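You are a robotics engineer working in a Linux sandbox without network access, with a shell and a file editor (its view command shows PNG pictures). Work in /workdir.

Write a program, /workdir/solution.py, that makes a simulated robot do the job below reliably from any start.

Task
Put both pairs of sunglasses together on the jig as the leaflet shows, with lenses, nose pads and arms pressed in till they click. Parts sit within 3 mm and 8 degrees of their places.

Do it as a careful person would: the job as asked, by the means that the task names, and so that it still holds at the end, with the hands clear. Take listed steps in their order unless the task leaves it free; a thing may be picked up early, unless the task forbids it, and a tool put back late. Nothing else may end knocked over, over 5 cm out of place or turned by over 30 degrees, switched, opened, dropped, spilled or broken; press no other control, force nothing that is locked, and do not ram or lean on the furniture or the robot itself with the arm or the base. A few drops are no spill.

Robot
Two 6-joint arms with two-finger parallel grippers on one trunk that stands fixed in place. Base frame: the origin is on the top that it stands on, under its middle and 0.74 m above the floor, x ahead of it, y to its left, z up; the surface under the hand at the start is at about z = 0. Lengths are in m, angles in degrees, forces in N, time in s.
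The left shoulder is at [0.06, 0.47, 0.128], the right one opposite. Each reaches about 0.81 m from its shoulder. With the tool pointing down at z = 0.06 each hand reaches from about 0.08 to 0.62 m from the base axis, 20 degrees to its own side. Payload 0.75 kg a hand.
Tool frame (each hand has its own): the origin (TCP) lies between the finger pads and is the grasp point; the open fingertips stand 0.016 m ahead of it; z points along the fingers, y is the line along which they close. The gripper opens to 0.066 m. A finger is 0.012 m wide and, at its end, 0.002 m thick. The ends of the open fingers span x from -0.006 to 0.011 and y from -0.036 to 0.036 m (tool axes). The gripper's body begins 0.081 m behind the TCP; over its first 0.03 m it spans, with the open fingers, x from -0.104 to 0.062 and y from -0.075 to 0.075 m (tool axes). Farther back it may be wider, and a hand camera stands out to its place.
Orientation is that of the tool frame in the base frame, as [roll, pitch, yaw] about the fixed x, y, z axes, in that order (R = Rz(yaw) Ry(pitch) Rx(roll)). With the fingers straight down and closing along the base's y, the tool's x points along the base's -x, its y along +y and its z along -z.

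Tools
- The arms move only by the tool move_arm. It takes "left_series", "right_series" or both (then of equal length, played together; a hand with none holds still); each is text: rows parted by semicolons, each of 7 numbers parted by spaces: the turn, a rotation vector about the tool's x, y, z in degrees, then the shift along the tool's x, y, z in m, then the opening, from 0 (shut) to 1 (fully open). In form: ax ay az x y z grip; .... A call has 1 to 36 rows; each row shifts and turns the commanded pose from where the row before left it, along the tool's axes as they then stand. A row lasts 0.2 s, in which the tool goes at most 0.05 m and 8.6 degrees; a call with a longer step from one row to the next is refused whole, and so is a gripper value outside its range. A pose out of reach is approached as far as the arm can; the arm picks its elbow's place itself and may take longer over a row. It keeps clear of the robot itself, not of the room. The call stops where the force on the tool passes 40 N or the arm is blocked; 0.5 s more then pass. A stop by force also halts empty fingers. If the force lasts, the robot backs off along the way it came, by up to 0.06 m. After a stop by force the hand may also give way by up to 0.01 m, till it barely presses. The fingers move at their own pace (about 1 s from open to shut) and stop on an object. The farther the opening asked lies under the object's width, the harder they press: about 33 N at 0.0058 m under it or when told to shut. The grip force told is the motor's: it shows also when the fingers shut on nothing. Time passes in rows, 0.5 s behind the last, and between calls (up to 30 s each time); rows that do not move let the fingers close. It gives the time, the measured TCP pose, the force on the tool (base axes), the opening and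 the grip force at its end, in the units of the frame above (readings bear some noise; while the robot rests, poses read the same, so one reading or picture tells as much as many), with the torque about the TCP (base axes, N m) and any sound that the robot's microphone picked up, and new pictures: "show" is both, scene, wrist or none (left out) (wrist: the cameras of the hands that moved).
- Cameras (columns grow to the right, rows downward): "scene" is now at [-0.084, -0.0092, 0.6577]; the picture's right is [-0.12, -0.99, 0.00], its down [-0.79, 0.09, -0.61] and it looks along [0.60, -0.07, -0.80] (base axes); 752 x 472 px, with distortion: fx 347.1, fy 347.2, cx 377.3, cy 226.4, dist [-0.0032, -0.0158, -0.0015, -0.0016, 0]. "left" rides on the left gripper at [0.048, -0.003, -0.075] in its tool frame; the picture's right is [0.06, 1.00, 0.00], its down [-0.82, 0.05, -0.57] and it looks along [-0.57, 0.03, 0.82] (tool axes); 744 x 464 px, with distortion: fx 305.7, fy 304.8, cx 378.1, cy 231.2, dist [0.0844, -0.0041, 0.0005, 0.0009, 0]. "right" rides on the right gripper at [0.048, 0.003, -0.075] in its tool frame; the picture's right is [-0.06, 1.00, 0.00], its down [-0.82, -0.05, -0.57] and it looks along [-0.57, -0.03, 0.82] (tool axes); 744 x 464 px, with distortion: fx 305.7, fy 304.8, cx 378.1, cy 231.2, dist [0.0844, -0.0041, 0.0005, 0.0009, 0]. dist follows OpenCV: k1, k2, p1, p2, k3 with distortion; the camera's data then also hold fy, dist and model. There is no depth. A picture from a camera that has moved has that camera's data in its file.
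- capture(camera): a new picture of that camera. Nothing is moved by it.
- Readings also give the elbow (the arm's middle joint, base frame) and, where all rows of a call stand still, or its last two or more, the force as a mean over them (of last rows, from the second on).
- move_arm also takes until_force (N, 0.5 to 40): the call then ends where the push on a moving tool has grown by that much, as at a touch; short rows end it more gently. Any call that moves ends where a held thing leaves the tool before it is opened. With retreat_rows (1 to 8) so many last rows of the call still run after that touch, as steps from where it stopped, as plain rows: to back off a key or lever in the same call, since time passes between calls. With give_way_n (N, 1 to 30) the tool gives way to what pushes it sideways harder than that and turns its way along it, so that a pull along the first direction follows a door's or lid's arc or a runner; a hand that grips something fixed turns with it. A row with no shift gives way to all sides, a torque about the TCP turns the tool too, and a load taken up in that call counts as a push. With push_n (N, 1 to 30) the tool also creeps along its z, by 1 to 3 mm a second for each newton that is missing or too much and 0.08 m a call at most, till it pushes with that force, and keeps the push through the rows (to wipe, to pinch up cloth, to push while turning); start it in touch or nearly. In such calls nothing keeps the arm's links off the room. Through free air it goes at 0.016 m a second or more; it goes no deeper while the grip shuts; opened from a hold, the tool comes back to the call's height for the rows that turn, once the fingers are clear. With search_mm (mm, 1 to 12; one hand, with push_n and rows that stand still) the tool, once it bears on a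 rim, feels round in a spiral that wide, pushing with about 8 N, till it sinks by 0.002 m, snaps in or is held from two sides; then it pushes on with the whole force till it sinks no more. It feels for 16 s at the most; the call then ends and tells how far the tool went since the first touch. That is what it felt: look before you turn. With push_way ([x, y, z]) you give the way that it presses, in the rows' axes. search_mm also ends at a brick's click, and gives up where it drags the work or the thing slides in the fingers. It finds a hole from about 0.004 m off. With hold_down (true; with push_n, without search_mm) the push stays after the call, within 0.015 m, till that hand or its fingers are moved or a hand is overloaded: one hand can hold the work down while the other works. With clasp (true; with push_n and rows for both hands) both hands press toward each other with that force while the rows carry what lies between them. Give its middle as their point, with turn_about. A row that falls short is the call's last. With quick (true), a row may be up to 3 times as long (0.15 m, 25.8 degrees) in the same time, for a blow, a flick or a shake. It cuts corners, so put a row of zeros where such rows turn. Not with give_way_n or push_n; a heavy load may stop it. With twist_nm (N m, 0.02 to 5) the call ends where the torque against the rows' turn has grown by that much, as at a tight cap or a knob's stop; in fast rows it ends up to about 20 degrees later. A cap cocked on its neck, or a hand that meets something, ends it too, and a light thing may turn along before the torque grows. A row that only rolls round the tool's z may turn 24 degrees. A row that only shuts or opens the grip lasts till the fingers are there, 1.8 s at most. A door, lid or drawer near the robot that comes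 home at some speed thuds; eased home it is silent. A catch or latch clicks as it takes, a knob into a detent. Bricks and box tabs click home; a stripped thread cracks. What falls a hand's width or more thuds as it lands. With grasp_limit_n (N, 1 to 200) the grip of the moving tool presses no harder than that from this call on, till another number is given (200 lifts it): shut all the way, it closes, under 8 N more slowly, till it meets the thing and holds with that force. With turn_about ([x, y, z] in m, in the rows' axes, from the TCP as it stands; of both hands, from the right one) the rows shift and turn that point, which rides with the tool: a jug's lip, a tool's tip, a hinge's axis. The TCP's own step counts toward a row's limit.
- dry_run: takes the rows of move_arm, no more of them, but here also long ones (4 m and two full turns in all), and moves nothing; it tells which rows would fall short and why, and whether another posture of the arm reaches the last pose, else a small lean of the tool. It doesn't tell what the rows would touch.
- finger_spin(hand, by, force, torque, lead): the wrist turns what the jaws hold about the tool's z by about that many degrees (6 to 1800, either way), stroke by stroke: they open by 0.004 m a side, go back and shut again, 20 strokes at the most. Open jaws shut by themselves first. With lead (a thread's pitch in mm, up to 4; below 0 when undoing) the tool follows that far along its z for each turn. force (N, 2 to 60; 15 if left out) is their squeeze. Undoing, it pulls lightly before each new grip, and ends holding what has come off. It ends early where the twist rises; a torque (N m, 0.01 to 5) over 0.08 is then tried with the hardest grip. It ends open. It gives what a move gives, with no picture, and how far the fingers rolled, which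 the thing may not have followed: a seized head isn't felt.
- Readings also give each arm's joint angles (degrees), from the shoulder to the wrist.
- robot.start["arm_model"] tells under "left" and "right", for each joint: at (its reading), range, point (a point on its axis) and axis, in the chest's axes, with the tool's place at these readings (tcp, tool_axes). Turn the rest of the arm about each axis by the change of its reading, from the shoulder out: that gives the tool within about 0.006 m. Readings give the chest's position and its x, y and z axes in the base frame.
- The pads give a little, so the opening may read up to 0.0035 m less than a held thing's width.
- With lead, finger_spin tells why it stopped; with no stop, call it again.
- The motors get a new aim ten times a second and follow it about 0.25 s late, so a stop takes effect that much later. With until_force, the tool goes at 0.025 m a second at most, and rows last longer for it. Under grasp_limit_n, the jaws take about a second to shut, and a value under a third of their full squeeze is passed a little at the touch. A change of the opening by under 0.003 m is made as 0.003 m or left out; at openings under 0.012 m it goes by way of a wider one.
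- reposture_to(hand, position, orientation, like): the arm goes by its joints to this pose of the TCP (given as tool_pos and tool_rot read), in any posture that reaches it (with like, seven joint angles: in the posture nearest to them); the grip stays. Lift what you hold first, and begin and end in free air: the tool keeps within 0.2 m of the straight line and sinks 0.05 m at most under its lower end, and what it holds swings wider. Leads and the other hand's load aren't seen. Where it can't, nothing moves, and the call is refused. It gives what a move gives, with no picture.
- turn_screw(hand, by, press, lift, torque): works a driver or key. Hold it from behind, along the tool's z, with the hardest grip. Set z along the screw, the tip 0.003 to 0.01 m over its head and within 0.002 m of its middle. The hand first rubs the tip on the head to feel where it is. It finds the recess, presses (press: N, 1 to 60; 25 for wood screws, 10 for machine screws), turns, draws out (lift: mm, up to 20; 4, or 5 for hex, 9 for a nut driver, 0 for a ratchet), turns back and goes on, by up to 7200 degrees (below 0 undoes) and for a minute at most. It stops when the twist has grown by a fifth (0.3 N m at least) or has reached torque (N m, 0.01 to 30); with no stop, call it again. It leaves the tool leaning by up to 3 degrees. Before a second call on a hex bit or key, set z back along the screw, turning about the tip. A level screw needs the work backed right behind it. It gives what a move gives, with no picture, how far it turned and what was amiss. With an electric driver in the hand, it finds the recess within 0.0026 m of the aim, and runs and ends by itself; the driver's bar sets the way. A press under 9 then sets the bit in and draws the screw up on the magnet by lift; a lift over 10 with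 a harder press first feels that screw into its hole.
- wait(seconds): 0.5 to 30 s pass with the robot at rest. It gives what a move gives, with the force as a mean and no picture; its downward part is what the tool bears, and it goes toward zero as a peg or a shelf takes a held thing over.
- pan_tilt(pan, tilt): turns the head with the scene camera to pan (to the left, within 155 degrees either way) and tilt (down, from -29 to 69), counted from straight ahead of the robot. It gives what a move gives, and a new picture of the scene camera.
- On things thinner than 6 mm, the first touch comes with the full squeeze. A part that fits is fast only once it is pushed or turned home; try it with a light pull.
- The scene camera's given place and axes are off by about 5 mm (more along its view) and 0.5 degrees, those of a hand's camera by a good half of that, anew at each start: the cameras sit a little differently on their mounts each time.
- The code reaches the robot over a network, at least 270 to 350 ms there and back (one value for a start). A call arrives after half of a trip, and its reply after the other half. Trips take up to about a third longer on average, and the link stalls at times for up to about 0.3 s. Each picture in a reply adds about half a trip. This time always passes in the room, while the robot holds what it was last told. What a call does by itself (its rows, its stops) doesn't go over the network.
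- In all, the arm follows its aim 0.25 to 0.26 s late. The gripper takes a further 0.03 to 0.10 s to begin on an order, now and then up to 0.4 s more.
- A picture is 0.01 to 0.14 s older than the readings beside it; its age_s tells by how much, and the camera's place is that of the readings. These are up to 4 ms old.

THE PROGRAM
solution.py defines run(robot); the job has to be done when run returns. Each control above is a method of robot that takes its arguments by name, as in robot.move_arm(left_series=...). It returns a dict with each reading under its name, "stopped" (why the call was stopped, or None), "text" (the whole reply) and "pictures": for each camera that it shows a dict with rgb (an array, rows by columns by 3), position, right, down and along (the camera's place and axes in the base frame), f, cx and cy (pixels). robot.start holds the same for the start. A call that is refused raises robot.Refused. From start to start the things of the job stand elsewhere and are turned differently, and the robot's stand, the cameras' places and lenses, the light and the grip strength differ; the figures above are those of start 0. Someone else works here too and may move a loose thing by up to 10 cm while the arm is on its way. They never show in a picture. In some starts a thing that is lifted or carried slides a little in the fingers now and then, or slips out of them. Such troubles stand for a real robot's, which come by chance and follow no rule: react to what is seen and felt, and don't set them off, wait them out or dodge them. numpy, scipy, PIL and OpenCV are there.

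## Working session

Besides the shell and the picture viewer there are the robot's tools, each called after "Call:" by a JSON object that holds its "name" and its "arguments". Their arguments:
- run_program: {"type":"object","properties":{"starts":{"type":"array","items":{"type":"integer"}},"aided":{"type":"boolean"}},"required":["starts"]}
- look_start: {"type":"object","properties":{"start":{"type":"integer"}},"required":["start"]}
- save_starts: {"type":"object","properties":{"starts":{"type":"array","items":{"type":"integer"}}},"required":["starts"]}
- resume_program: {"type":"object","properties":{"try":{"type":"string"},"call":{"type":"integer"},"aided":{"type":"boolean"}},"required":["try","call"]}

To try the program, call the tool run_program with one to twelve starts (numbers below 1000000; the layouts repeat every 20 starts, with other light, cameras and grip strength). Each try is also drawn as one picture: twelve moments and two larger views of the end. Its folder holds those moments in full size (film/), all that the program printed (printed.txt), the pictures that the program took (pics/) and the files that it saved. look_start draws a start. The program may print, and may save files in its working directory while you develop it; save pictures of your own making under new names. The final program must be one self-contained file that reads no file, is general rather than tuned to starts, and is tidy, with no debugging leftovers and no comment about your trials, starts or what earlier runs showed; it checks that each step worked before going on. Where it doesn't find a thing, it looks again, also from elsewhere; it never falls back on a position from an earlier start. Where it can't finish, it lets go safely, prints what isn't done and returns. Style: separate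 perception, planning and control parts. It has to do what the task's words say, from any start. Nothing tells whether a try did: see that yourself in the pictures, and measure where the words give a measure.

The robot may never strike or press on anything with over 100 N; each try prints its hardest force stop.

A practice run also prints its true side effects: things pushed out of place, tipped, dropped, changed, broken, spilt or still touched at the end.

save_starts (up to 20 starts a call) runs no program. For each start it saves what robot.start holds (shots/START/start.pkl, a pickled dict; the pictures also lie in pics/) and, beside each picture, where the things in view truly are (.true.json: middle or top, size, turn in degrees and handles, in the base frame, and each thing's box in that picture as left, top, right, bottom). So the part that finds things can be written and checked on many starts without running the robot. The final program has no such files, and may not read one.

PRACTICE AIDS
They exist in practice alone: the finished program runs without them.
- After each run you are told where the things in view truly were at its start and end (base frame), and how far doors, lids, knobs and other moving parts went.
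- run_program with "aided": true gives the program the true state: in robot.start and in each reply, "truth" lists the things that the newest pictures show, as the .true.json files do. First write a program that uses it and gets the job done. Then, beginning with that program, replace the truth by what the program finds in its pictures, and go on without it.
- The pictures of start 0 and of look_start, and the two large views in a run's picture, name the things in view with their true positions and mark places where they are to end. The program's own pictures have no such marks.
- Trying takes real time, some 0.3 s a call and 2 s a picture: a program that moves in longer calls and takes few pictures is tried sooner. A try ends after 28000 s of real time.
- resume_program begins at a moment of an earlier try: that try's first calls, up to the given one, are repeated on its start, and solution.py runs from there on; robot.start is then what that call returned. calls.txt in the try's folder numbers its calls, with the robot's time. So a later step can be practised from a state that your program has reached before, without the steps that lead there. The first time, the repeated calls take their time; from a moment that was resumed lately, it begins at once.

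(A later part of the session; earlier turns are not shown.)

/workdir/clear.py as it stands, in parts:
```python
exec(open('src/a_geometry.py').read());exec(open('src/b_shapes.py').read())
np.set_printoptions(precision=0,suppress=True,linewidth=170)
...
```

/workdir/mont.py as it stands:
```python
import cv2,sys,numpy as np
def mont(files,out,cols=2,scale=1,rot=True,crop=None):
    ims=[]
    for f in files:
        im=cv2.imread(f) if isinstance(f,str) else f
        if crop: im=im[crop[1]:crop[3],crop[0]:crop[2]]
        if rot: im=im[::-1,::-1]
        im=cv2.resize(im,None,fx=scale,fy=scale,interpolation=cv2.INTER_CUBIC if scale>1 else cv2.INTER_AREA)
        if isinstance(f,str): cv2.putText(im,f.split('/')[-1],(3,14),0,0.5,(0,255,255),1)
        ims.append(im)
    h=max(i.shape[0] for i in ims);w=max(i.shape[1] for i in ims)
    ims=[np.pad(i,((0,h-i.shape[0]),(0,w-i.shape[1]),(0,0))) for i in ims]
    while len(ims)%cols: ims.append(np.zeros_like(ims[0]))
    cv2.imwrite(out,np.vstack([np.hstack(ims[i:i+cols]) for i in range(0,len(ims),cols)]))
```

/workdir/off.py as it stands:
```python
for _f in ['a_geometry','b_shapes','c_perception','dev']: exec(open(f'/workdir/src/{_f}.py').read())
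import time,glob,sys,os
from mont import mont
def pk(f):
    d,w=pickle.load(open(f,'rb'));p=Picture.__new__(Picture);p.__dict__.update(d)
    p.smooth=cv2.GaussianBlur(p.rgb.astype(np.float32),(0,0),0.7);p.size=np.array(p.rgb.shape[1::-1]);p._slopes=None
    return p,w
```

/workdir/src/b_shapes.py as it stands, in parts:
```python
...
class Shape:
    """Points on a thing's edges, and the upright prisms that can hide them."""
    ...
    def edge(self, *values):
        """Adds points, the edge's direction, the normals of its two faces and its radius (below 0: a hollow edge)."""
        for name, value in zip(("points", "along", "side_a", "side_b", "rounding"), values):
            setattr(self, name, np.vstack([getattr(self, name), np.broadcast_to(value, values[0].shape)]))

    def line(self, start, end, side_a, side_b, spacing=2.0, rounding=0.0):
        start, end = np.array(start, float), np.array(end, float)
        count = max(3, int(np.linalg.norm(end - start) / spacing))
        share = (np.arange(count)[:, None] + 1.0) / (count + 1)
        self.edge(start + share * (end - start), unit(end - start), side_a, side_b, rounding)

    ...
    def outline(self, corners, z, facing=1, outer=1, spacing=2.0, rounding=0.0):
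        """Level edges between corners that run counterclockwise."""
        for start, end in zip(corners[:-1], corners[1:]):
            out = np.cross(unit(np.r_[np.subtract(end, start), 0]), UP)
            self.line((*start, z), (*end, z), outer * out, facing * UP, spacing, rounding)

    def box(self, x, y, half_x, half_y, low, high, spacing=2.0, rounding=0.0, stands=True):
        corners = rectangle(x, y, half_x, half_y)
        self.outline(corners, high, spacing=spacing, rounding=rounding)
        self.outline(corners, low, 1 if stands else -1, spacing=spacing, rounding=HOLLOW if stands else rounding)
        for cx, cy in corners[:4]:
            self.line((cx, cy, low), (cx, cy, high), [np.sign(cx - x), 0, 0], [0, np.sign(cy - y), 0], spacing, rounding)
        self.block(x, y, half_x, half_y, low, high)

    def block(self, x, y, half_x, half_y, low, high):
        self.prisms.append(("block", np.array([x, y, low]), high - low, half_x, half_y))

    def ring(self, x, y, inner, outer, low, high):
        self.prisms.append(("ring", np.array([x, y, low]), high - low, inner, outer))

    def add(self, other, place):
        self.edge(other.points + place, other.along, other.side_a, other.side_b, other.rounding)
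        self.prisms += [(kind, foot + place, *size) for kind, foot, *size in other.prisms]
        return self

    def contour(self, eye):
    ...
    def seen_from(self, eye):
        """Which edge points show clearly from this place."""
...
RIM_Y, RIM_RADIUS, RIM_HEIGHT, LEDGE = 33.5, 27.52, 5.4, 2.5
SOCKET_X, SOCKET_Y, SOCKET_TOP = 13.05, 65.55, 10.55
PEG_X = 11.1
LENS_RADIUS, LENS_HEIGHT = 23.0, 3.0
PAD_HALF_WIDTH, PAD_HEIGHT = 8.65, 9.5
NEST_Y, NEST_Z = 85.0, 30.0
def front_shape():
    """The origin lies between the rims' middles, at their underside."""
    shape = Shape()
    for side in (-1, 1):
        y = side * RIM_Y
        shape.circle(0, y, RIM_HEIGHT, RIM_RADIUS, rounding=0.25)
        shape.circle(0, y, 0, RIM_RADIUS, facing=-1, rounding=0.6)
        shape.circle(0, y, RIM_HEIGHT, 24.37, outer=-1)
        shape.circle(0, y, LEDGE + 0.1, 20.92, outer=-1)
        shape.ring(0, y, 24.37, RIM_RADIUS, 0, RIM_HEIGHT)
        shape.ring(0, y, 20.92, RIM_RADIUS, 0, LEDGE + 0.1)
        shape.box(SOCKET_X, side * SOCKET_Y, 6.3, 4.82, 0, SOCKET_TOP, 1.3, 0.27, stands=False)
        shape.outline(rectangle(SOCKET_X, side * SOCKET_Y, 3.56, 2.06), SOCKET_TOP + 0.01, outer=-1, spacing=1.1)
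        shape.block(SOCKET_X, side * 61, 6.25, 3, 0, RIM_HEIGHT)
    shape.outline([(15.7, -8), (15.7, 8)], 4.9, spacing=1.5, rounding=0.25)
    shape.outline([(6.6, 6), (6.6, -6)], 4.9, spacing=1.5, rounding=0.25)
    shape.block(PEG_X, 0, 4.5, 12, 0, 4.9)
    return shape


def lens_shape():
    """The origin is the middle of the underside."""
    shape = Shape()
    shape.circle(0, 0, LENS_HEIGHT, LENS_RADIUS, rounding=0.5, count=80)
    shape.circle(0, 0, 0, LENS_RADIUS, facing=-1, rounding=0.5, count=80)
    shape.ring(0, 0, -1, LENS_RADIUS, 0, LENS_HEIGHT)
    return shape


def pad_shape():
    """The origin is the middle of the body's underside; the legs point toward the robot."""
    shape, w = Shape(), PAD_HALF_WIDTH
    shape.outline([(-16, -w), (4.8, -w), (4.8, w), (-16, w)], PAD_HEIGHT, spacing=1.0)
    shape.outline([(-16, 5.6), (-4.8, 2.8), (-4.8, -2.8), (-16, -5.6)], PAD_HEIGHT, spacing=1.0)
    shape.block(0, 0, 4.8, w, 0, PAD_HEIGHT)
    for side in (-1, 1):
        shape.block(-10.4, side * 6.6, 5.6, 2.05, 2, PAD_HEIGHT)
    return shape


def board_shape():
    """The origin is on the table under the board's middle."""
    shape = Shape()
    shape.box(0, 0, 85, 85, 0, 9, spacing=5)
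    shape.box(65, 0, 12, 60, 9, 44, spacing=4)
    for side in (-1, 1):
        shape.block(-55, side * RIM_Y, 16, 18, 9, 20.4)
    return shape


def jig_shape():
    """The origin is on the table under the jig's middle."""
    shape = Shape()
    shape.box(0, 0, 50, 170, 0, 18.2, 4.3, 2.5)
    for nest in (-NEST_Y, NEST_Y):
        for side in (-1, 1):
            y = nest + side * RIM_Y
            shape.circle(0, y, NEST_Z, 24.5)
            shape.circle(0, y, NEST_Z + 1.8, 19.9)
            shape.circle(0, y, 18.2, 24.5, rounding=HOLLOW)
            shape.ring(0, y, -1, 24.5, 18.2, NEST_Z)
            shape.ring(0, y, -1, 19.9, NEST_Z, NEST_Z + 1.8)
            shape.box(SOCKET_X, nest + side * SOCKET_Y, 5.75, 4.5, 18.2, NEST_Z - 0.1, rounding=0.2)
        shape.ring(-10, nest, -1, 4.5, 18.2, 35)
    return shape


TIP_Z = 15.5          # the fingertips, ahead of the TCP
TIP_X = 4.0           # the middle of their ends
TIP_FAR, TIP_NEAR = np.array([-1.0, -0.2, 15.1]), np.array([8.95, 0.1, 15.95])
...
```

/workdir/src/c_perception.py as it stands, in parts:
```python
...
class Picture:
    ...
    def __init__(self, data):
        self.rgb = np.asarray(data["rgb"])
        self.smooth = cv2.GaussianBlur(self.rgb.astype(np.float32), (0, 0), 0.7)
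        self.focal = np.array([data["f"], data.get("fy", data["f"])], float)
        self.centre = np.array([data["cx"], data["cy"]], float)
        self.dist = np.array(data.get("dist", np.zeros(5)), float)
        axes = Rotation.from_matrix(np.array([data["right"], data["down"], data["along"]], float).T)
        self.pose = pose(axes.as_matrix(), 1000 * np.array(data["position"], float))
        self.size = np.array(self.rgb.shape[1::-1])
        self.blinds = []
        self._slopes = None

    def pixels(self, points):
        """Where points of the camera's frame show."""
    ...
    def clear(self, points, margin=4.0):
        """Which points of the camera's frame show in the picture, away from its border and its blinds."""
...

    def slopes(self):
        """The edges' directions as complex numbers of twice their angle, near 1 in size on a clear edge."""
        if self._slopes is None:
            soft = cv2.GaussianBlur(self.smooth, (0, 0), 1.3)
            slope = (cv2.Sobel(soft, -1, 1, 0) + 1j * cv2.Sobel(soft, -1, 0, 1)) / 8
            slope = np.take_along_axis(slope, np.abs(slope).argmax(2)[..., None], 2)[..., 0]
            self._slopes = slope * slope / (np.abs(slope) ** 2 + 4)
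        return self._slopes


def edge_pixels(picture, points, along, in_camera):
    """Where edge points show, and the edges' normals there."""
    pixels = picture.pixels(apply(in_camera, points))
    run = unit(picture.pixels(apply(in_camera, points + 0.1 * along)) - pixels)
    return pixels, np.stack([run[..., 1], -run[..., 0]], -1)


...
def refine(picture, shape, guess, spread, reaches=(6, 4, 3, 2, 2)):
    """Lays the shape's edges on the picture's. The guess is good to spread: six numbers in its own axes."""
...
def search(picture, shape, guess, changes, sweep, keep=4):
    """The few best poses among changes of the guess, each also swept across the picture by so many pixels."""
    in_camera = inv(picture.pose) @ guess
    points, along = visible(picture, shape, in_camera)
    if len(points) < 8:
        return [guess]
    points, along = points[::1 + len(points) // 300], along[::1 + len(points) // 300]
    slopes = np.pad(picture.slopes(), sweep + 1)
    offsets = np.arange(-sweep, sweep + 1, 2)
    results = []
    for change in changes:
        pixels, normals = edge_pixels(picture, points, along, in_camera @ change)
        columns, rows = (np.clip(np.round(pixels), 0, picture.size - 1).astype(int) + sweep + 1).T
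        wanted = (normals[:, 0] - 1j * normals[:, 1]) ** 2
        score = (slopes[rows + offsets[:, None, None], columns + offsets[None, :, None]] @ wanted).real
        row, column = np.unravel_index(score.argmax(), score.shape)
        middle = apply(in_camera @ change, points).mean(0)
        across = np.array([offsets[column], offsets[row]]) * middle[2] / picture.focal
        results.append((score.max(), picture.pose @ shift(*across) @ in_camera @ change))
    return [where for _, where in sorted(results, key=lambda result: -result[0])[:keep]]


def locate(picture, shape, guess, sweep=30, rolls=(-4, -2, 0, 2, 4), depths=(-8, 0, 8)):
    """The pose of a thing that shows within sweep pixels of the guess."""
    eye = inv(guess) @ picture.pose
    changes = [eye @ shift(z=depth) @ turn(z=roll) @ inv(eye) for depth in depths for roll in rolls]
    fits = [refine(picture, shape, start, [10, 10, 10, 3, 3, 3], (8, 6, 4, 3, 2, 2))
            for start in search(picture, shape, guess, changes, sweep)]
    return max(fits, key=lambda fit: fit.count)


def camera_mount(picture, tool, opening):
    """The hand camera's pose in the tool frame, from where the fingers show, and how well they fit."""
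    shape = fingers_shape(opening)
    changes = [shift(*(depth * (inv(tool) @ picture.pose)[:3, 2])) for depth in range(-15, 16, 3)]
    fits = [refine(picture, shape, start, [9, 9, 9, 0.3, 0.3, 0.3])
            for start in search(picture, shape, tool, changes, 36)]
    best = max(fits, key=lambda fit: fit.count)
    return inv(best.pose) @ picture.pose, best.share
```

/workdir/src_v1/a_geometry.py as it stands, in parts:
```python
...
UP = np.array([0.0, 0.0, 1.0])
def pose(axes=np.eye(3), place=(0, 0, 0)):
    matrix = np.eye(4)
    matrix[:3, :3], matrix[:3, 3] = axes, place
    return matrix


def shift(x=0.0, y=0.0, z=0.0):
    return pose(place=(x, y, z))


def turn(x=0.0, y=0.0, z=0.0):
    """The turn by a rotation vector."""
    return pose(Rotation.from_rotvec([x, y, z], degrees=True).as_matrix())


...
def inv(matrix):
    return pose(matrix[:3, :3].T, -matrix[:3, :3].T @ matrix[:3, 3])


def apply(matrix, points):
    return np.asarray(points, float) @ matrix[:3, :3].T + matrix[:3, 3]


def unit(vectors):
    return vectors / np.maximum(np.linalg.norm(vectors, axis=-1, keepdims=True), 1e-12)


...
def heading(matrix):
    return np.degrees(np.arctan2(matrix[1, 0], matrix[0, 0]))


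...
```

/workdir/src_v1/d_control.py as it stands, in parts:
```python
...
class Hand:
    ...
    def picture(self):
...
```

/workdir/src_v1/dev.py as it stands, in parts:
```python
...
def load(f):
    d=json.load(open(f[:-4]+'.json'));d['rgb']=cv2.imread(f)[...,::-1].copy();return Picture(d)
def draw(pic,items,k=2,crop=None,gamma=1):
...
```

View /workdir/pics/a.png

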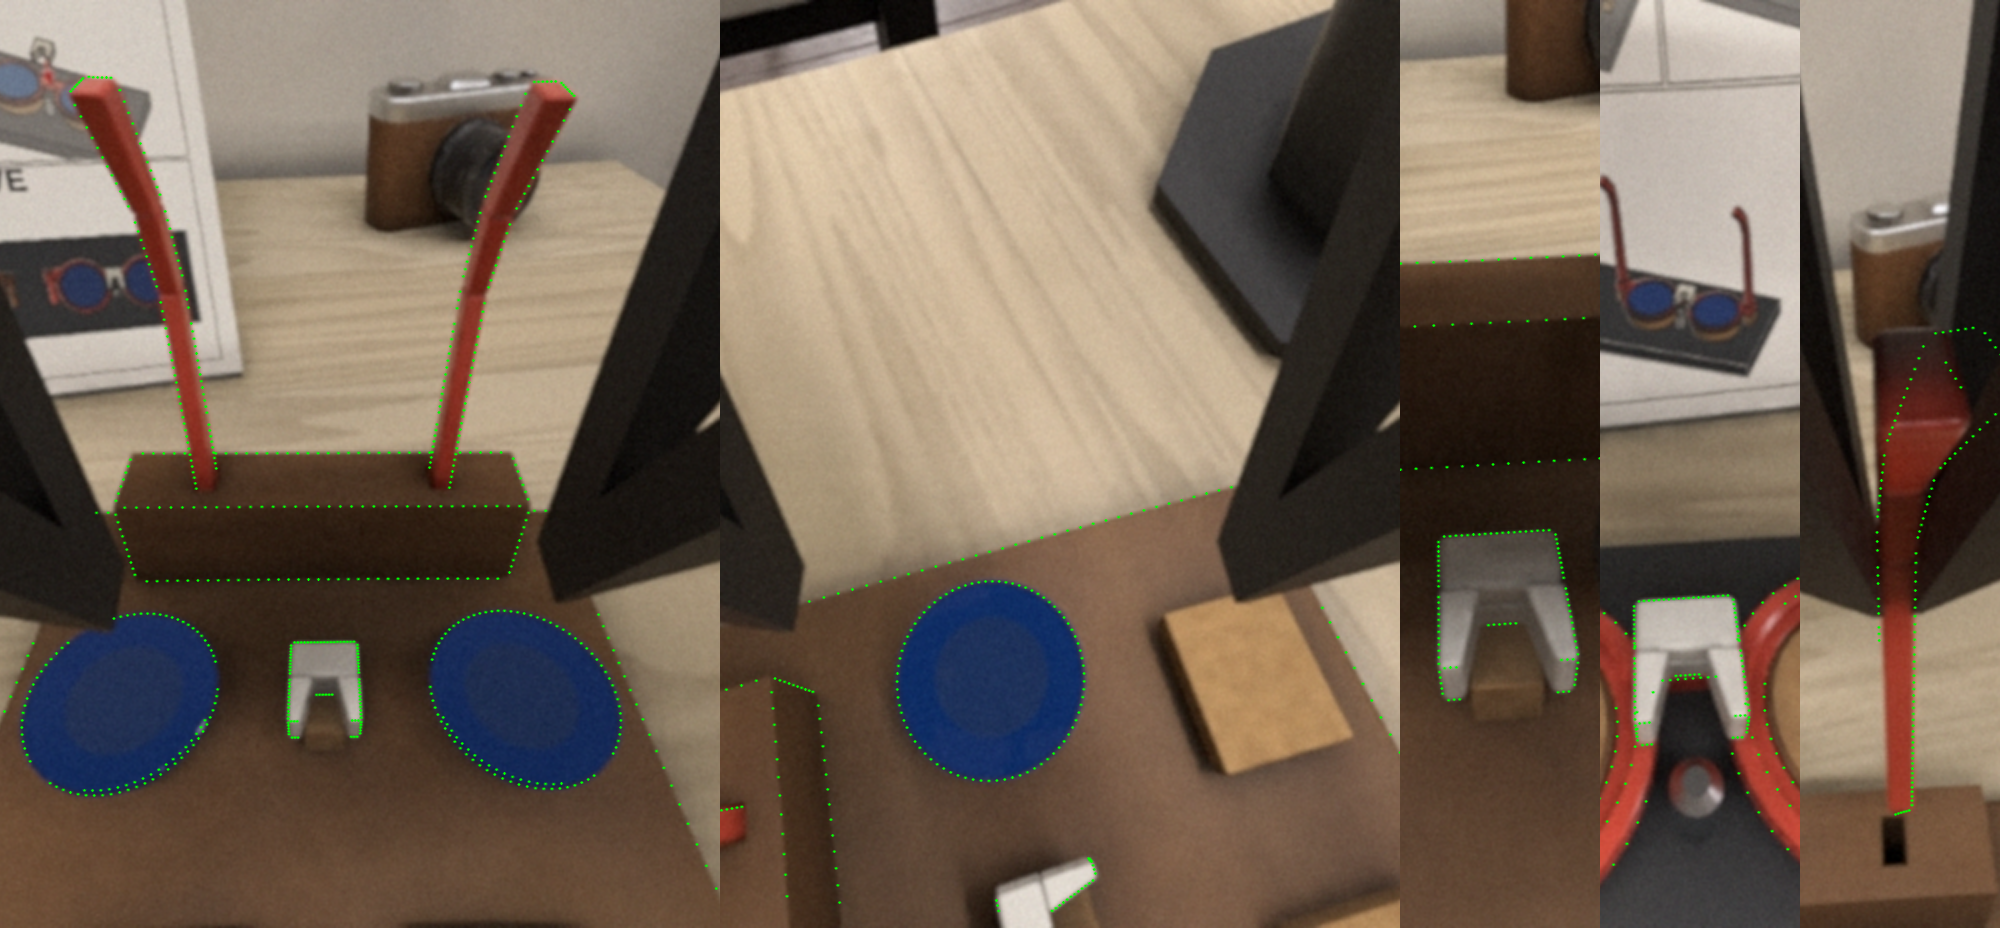

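```bash
cd /workdir && python - <<'E'
s=open('src/b_shapes.py').read()
s=s.replace("PEG_X = 11.1","PEG_X, BRIDGE_TOP = 11.0, 4.9").replace("LENS_RADIUS, LENS_HEIGHT = 23.0, 3.0\nPAD_HALF_WIDTH, PAD_HEIGHT = 8.65, 9.5","LENS_RADIUS, LENS_HEIGHT = 22.87, 3.0\nPAD_HALF_WIDTH, PAD_HEIGHT = 8.55, 9.7\nARM_HALF_WIDTH, TENON = 2.4, 7.0")
s=s.replace("4.9, spacing","BRIDGE_TOP, spacing").replace("12, 0, 4.9)","12, 0, BRIDGE_TOP)")
s=s.replace("rounding=0.5, count=80","rounding=1.08, count=80")
s=s.replace("shape.ring(0, 0, -1, LENS_RADIUS, 0, LENS_HEIGHT)","shape.ring(0, 0, -1, LENS_RADIUS - 0.3, 0, LENS_HEIGHT)")
a=s.index('def pad_shape');b=s.index('def jig_shape')
s=s[:a]+'''def pad_shape():
    """The origin is the middle of the body's underside; the legs point toward the robot."""
    shape, w, top, toward = Shape(), PAD_HALF_WIDTH, PAD_HEIGHT, [-1, 0, 0]
    shape.outline([(-15.9, -w), (4.7, -w), (4.7, w), (-15.9, w)], top, spacing=0.9, rounding=0.4)
    shape.line((-4.7, -2.8, 0), (-4.7, 2.8, 0), toward, -UP, 0.9, 0.4)
    shape.block(0, 0, 4.6, w - 0.1, 0.3, top - 0.4)
    for side in (-1, 1):
        shape.line((-4.7, side * 2.9, top), (-15.9, side * 5.7, top - 0.2), [-0.24, -0.97 * side, 0], UP, 0.9, 0.4)
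        shape.line((-15.9, side * 5.7, 1.1), (-15.9, side * w, 1.1), toward, -UP, 0.7, 0.4)
        for y, out in ((5.7, -1), (w, 1)):
            shape.line((-15.9, side * y, 1.1), (-15.9, side * y, top), toward, [0, side * out, 0], 1.6, 0.4)
        shape.block(-10.2, side * 7.1, 5.6, 1.35, 1.5, top - 0.6)
    return shape


def arm_shape():
    """The origin is the tip of the tenon; the hook leans toward the robot."""
    shape, across = Shape(), np.array([0, ARM_HALF_WIDTH, 0])
    near = np.array([(-4.6, 0, TENON), (-3.3, 0, 96), (-10.8, 0, 116), (-27.5, 0, 139.4)])
    far = np.array([(4.6, 0, TENON), (3.3, 0, 96), (-3.2, 0, 116), (-18.5, 0, 140)])
    for corners, facing in ((near, -1), (far, 1)):
        for low, high in zip(corners[:-1], corners[1:]):
            out = facing * unit(np.cross(across, high - low))
            for side in (-1, 1):
                shape.line(low + side * across, high + side * across, out, [0, side, 0], 2.2, 0.2)
        shape.line(corners[0] - across, corners[0] + across, [facing, 0, 0], -UP, 0.5, 0.2)
        shape.line(corners[-1] - across, corners[-1] + across, out, UP, 0.5, 0.2)
    for side in (-1, 1):
        shape.line(near[-1] + side * across, far[-1] + side * across, UP, [0, side, 0], 1.3, 0.2)
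    shape.block(0, 0, 3.3, ARM_HALF_WIDTH, TENON + 0.5, 96)
    return shape


def board_shape():
    """The origin is on the table under the board's middle."""
    shape = Shape()
    shape.box(0, 0, 85, 85, 0, 9.7, 4.1, 2.1)
    shape.box(65.2, 0, 12, 59.9, 9.7, 43.5, 3.3, 0.3)
    for side in (-1, 1):
        shape.block(-55, side * RIM_Y, 16, 18, 9.7, 20)
    return shape


'''+s[b:]
s=s.replace('''    def add(self, other, place):
        self.edge(other.points + place, other.along, other.side_a, other.side_b, other.rounding)
        self.prisms += [(kind, foot + place, *size) for kind, foot, *size in other.prisms]
        return self
''','''    def add(self, other, place=(0, 0, 0)):
        self.edge(other.points + place, other.along, other.side_a, other.side_b, other.rounding)
        return self.behind(other, place)

    def behind(self, other, place):
        """Lets another shape hide this one."""
        self.prisms += [(kind, foot + place, *size) for kind, foot, *size in other.prisms]
        return self
''')
open('src/b_shapes.py','w').write(s)

s=open('src/c_perception.py').read()
a=s.index('    def slopes(self)');b=s.index('def edge_pixels')
s=s[:a]+'''    def from_above(self, xs, ys, z):
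        """The picture laid on a level grid, and which of its cells it shows."""
        points = apply(inv(self.pose), np.stack([*np.meshgrid(xs, ys), np.full((len(ys), len(xs)), z)], -1))
        return self.colours(self.pixels(points)), self.clear(points)


def edge_directions(colours, blur=1.3):
    """The edges' directions as complex numbers of twice their angle, near 1 in size on a clear edge."""
    soft = cv2.GaussianBlur(colours, (0, 0), blur)
    slope = (cv2.Sobel(soft, -1, 1, 0) + 1j * cv2.Sobel(soft, -1, 0, 1)) / 8
    slope = np.take_along_axis(slope, np.abs(slope).argmax(2)[..., None], 2)[..., 0]
    return slope * slope / (np.abs(slope) ** 2 + 4)


'''+s[b:]
s=s.replace("        self._slopes = None\n","        self.directions = edge_directions(self.smooth)\n").replace("picture.slopes()","picture.directions")
a=s.index('def locate');b=s.index('def camera_mount')
s=s[:a]+'''def best_of(fits):
    return max(fits, key=lambda fit: fit.count * fit.share)


def locate(picture, shape, guess, doubt):
    """The pose of a thing that lies within about doubt mm of the guess."""
    eye = inv(guess) @ picture.pose
    rolls, depths = np.linspace(-1, 1, 5) * min(doubt / 3, 5), np.linspace(-1, 1, 7) * min(doubt, 12)
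    changes = [eye @ shift(z=depth) @ turn(z=roll) @ inv(eye) for depth in depths for roll in rolls]
    spread = [doubt] * 3 + [min(doubt / 4, 3)] * 3
    fits = [refine(picture, shape, start, spread, (8, 6, 4, 3, 2, 2))
            for start in search(picture, shape, guess, changes, 2 * int(1.5 * doubt + 2), 6)]
    return best_of(fits + [refine(picture, shape, guess, spread)])


def scan(picture, shape, middle, reach, yaws, keep=6, cell=2.0):
    """The likeliest poses of a thing that lies level, with its origin within reach (x, y) of the middle."""
    tops = (shape.side_b[:, 2] > 0.99) & (shape.rounding[:, 0] >= 0) & shape.seen_from(1e4 * UP)
    points, normals = shape.points[tops], shape.side_a[tops]
    half = int(np.hypot(*points[:, :2].T).max() / cell) + 2
    xs, ys = (middle[k] + cell * np.arange(-(n := int(reach[k] / cell) + half), n + 1) for k in (0, 1))
    scores = np.zeros((len(yaws), len(ys), len(xs)), np.float32)
    for level in np.unique(np.round(points[:, 2] / 5)):
        chosen = np.round(points[:, 2] / 5) == level
        colours, shown = picture.from_above(xs, ys, middle[2] + points[chosen, 2].mean())
        directions = edge_directions(colours) * shown
        for score, yaw in zip(scores, yaws):
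            columns, rows = np.round(apply(turn(z=yaw), points[chosen])[:, :2].T / cell).astype(int) + half
            wanted = np.zeros((2 * half + 1,) * 2, np.complex64)
            wanted[rows, columns] = (apply(turn(z=yaw), normals[chosen]) @ [1, 1j, 0]) ** 2
            score += sum(cv2.filter2D(np.float32(part(directions)), -1, np.float32(part(wanted)))
                         for part in (np.real, np.imag))
    scores, poses = scores[:, half:-half, half:-half], []
    for _ in range(keep):
        k, row, column = np.unravel_index(scores.argmax(), scores.shape)
        poses.append(shift(xs[column + half], ys[row + half], middle[2]) @ turn(z=yaws[k]))
        scores[max(k - 2, 0):k + 3, max(row - 6, 0):row + 7, max(column - 6, 0):column + 7] = -np.inf
    return poses


'''+s[b:]
open('src/c_perception.py','w').write(s)
s=open('off.py').read().replace("p._slopes=None","p.directions=edge_directions(p.smooth)");open('off.py','w').write(s)
E
cat > t.py <<'E'
from off import *
B=board_shape().add(front_shape(),[-55,0,20]).add(pad_shape(),[13.1,0,19.9])
for k in (-1,1): B.add(lens_shape(),[8.1,k*50,21.6]).add(arm_shape(),[64.8,k*35,9])
J=jig_shape();ims=[]
for i in range(20):
    p=load(f'shots/{i}/pics/000_scene.png');T={t['name']:t for t in json.load(open(f'shots/{i}/pics/000_scene.true.json'))['things']};t0=time.time();out=[];it=[]
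    for name,S,mid,reach in (('sunglasses jig',J,(300,0,0),(220,250)),('tortoiseshell parts board',B,(300,330,0),(230,280)),('coral parts board',B,(300,-330,0),(230,280))):
        fits=[refine(p,S,g,[8,8,2,.3,.3,4],(4,3,2,2)) for g in scan(p,S,mid,reach,np.arange(-60,61,4))]
        f=best_of(fits);t=T.get(name);it.append((S,f.pose))
        out.append('%.2f %3d '%(f.share,f.count)+(str(np.round([*(f.pose[:2,3]-1000*np.array(t['centre'][:2])),heading(f.pose)-t['yaw']-90],0)) if t else '-').ljust(22))
    print(i,*out,'%.1f'%(time.time()-t0));ims.append(draw(p,[],1)[::-1,::-1][40:400,60:700])
mont(ims,'pics/a.png',4,.7,False)
E
python t.py
```

```text
0 0.70 599 [ 1.  5. -0.]          0.76 1052 [ 2.  6. -0.]          0.74 1019 [2. 4. 0.]             6.4
1 0.74 624 -                      0.75 1087 [-8. 16.  1.]          0.87 1076 [-3. 14.  0.]          6.8
2 0.69 595 [2. 5. 0.]             0.74 1079 [ 2.  6. -0.]          0.81 1123 [4. 3. 0.]             6.6
3 0.71 608 [ 4. -9. -0.]          0.81 988 [ 8. -7.  0.]          0.69 841 [  3. -10.  -0.]       5.7
4 0.76 622 [6. 2. 0.]             0.83 1026 [ 5.  2. -0.]          0.77 1135 [9. 1. 1.]             5.9
5 0.69 586 [ 5.  4. -0.]          0.79 911 [ 8.  5. -0.]          0.75 1050 [ 4.  3. -0.]          5.9
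6 0.68 576 [ 0.  8. -0.]          0.73 1090 [ 2.  9. -1.]          0.81 1092 -                      5.3
7 0.68 585 [ 7.  7. -0.]          0.81 1000 [ 9.  9. -0.]          0.75 1024 [7. 6. 0.]             5.9
8 0.71 607 [ 7.  9. -1.]          0.80 925 [11. 11. -0.]          0.77 1138 [ 6.  8. -0.]          5.9
9 0.75 626 [-0.  1. -0.]          0.84 1050 [ 2.  2. -0.]          0.80 1084 [ 0. -0.  0.]          5.5
10 0.78 669 [-6.  2.  0.]          0.74 1086 [-5.  3.  0.]          0.82 1095 [-4.  0. -0.]          5.6
11 0.69 589 -                      0.76 919 [5. 8. 0.]             0.80 1091 [2. 5. 0.]             5.6
12 0.78 661 [0. 1. 0.]             0.81 899 [-0.  2.  0.]          0.82 1000 -                      5.3
13 0.70 602 [-3. -0. -0.]          0.78 1051 [-1.  1. -0.]          0.73 991 [-4. -1.  0.]          5.6
14 0.75 634 [-4.  3.  0.]          0.78 986 [-4.  4.  0.]          0.78 1154 [-2.  1.  0.]          5.6
15 0.73 615 [ 8. -6. -0.]          0.79 1026 [10. -5. -0.]          0.76 1056 [ 7. -7.  0.]          5.5
16 0.78 650 [-6. -6. -0.]          0.77 1156 [-4. -5.  0.]          0.80 1062 [-5. -7. -0.]          5.6
17 0.69 592 -                      0.77 1081 [ 4.  9. -0.]          0.83 1029 [10.  4. -0.]          5.6
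18 0.71 615 [ 7.  5. -0.]          0.77 1053 [ 9.  7. -0.]          0.79 1068 [ 8.  4. -0.]          5.5
19 0.71 598 [-10.  -1.  -0.]       0.77 881 [-6.  1.  0.]          0.79 1025 -                      5.4
```

```bash
cd /workdir && ls src && python -c "
from off import *
s=pickle.load(open('shots/0/start.pkl','rb'));print([k for k in s]);print(s['arm_model']['right']);print(s['text'][:1500])
"; tail -5 runs/024_start0/calls.txt | cut -c1-300; grep -h '!!' runs/*/printed.txt | cut -c1-300 | sort | uniq | tail -20
```

```text
a_geometry.py
b_shapes.py
c_perception.py
d_control.py
dev.py
devrun.py
exp.py
['stopped', 'text', 'time_s', 'left_tool_pos', 'left_tool_rot', 'left_contact_force', 'left_moment', 'left_width', 'left_grip_force', 'left_joint angles', 'left_elbow', 'right_tool_pos', 'right_tool_rot', 'right_contact_force', 'right_moment', 'right_width', 'right_grip_force', 'right_joint angles', 'right_elbow', 'chest position', 'chest axes', 'head pan, tilt', 'pictures', 'arm_model']
{'at': [63.19, 34.48, 0.0, 41.44, 0.09, 105.13, 62.86], 'range': [[-175.0, 175.0], [-104.0, 70.0], [0.0, 0.0], [2.0, 178.0], [-175.0, 175.0], [-105.0, 126.0], [-175.0, 175.0]], 'point': [[0.06, -0.47, -0.048], [0.06, -0.47, 0.0], [0.06, -0.47, 0.0], [0.1587, -0.2746, 0.2136], [0.2463, -0.1015, 0.2623], [0.29, -0.0149, 0.2866], [0.289, -0.0165, 0.1819]], 'axis': [[0.0, 0.0, 1.0], [-0.8925, 0.4511, 0.0], [0.0, 0.0, 0.0], [-0.8925, 0.4511, 0.0], [0.4375, 0.8657, 0.2433], [-0.8927, 0.4507, 0.0016], [-0.0097, -0.0156, -0.9998]], 'slides': [False, False, False, False, False, False, False], 'tcp': [0.2881, -0.018, 0.0869], 'tool_axes': [[-0.9999, -0.0053, 0.009], [-0.0054, 0.9999, -0.0156], [-0.0089, -0.0156, -0.9998]]}
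time_s: 0.0
left_tool_pos: [0.3282, 0.3183, 0.2641]
left_tool_rot: [179.5, -0.6, 179.9]
left_contact_force: [-0.4, 0.4, -0.5]
left_moment: [0.0, -0.02, 0.0]
left_width: 0.066
left_grip_force: 0.1
left_joint angles: [29.6, -8.9, 0.0, 93.1, -0.1, 96.6, 29.4]
left_elbow: [0.071, 0.4642, 0.4341]
right_tool_pos: [0.2881, -0.0179, 0.215]
right_tool_rot: [-179.1, -0.5, -179.7]
right_contact_force: [0.0, 0.4, 0.4]
right_moment: [0.0, 0.0, 0.02]
right_width: 0.066
right_grip_force: 0.0
right_joint angles: [63.2, 34.5, 0.0, 41.4, 0.1, 105.1, 62.9]
right_elbow: [0.1587, -0.2751, 0.3421]
chest position: [0.0, 0.0, 0.1281]
chest axes: [[1.0, 0.0004, 0.0], [-0.0004, 1.0, 0.0], [0.0, 0.0, 1.0]]
head pan, tilt: [-6.9, 52.7]
136 305.8 s move_arm
137 307.0 s move_arm
138 310.6 s move_arm
139 311.8 s move_arm
140 313.8 s move_arm
!! 303.7 None ['the right tool went since the first touch: [-0.0006, 0.0008, -0.0006]']
!! 307.6 None ['the right tool went since the first touch: [-0.0014, -0.0017, -0.0009]']
!! 329.5 None ['heard: snap']
!! 336.4 stopped in row 3 (right hand): the force on the tool passed its limit at 42 N (the readings are from after the stop); the commanded pose is now the measured one ['stops so far: 1, the hardest at 42 N', 'stopped in row 3 (right hand): the force on the tool passed its limit at 42 N (the readi
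!! 338.0 None ['stops so far: 1, the hardest at 42 N']
!! 339.6 None ['stops so far: 1, the hardest at 42 N']
!! 340.9 stopped in row 3 (right hand): the force on the tool passed its limit at 42 N (the readings are from after the stop); the commanded pose is now the measured one ['stops so far: 2, the hardest at 42 N', 'stopped in row 3 (right hand): the force on the tool passed its limit at 42 N (the readi
!! 344.7 None ['stops so far: 2, the hardest at 42 N']
!! 346.7 None ['stops so far: 2, the hardest at 42 N']
!! 348.0 None ['stops so far: 2, the hardest at 42 N']
```

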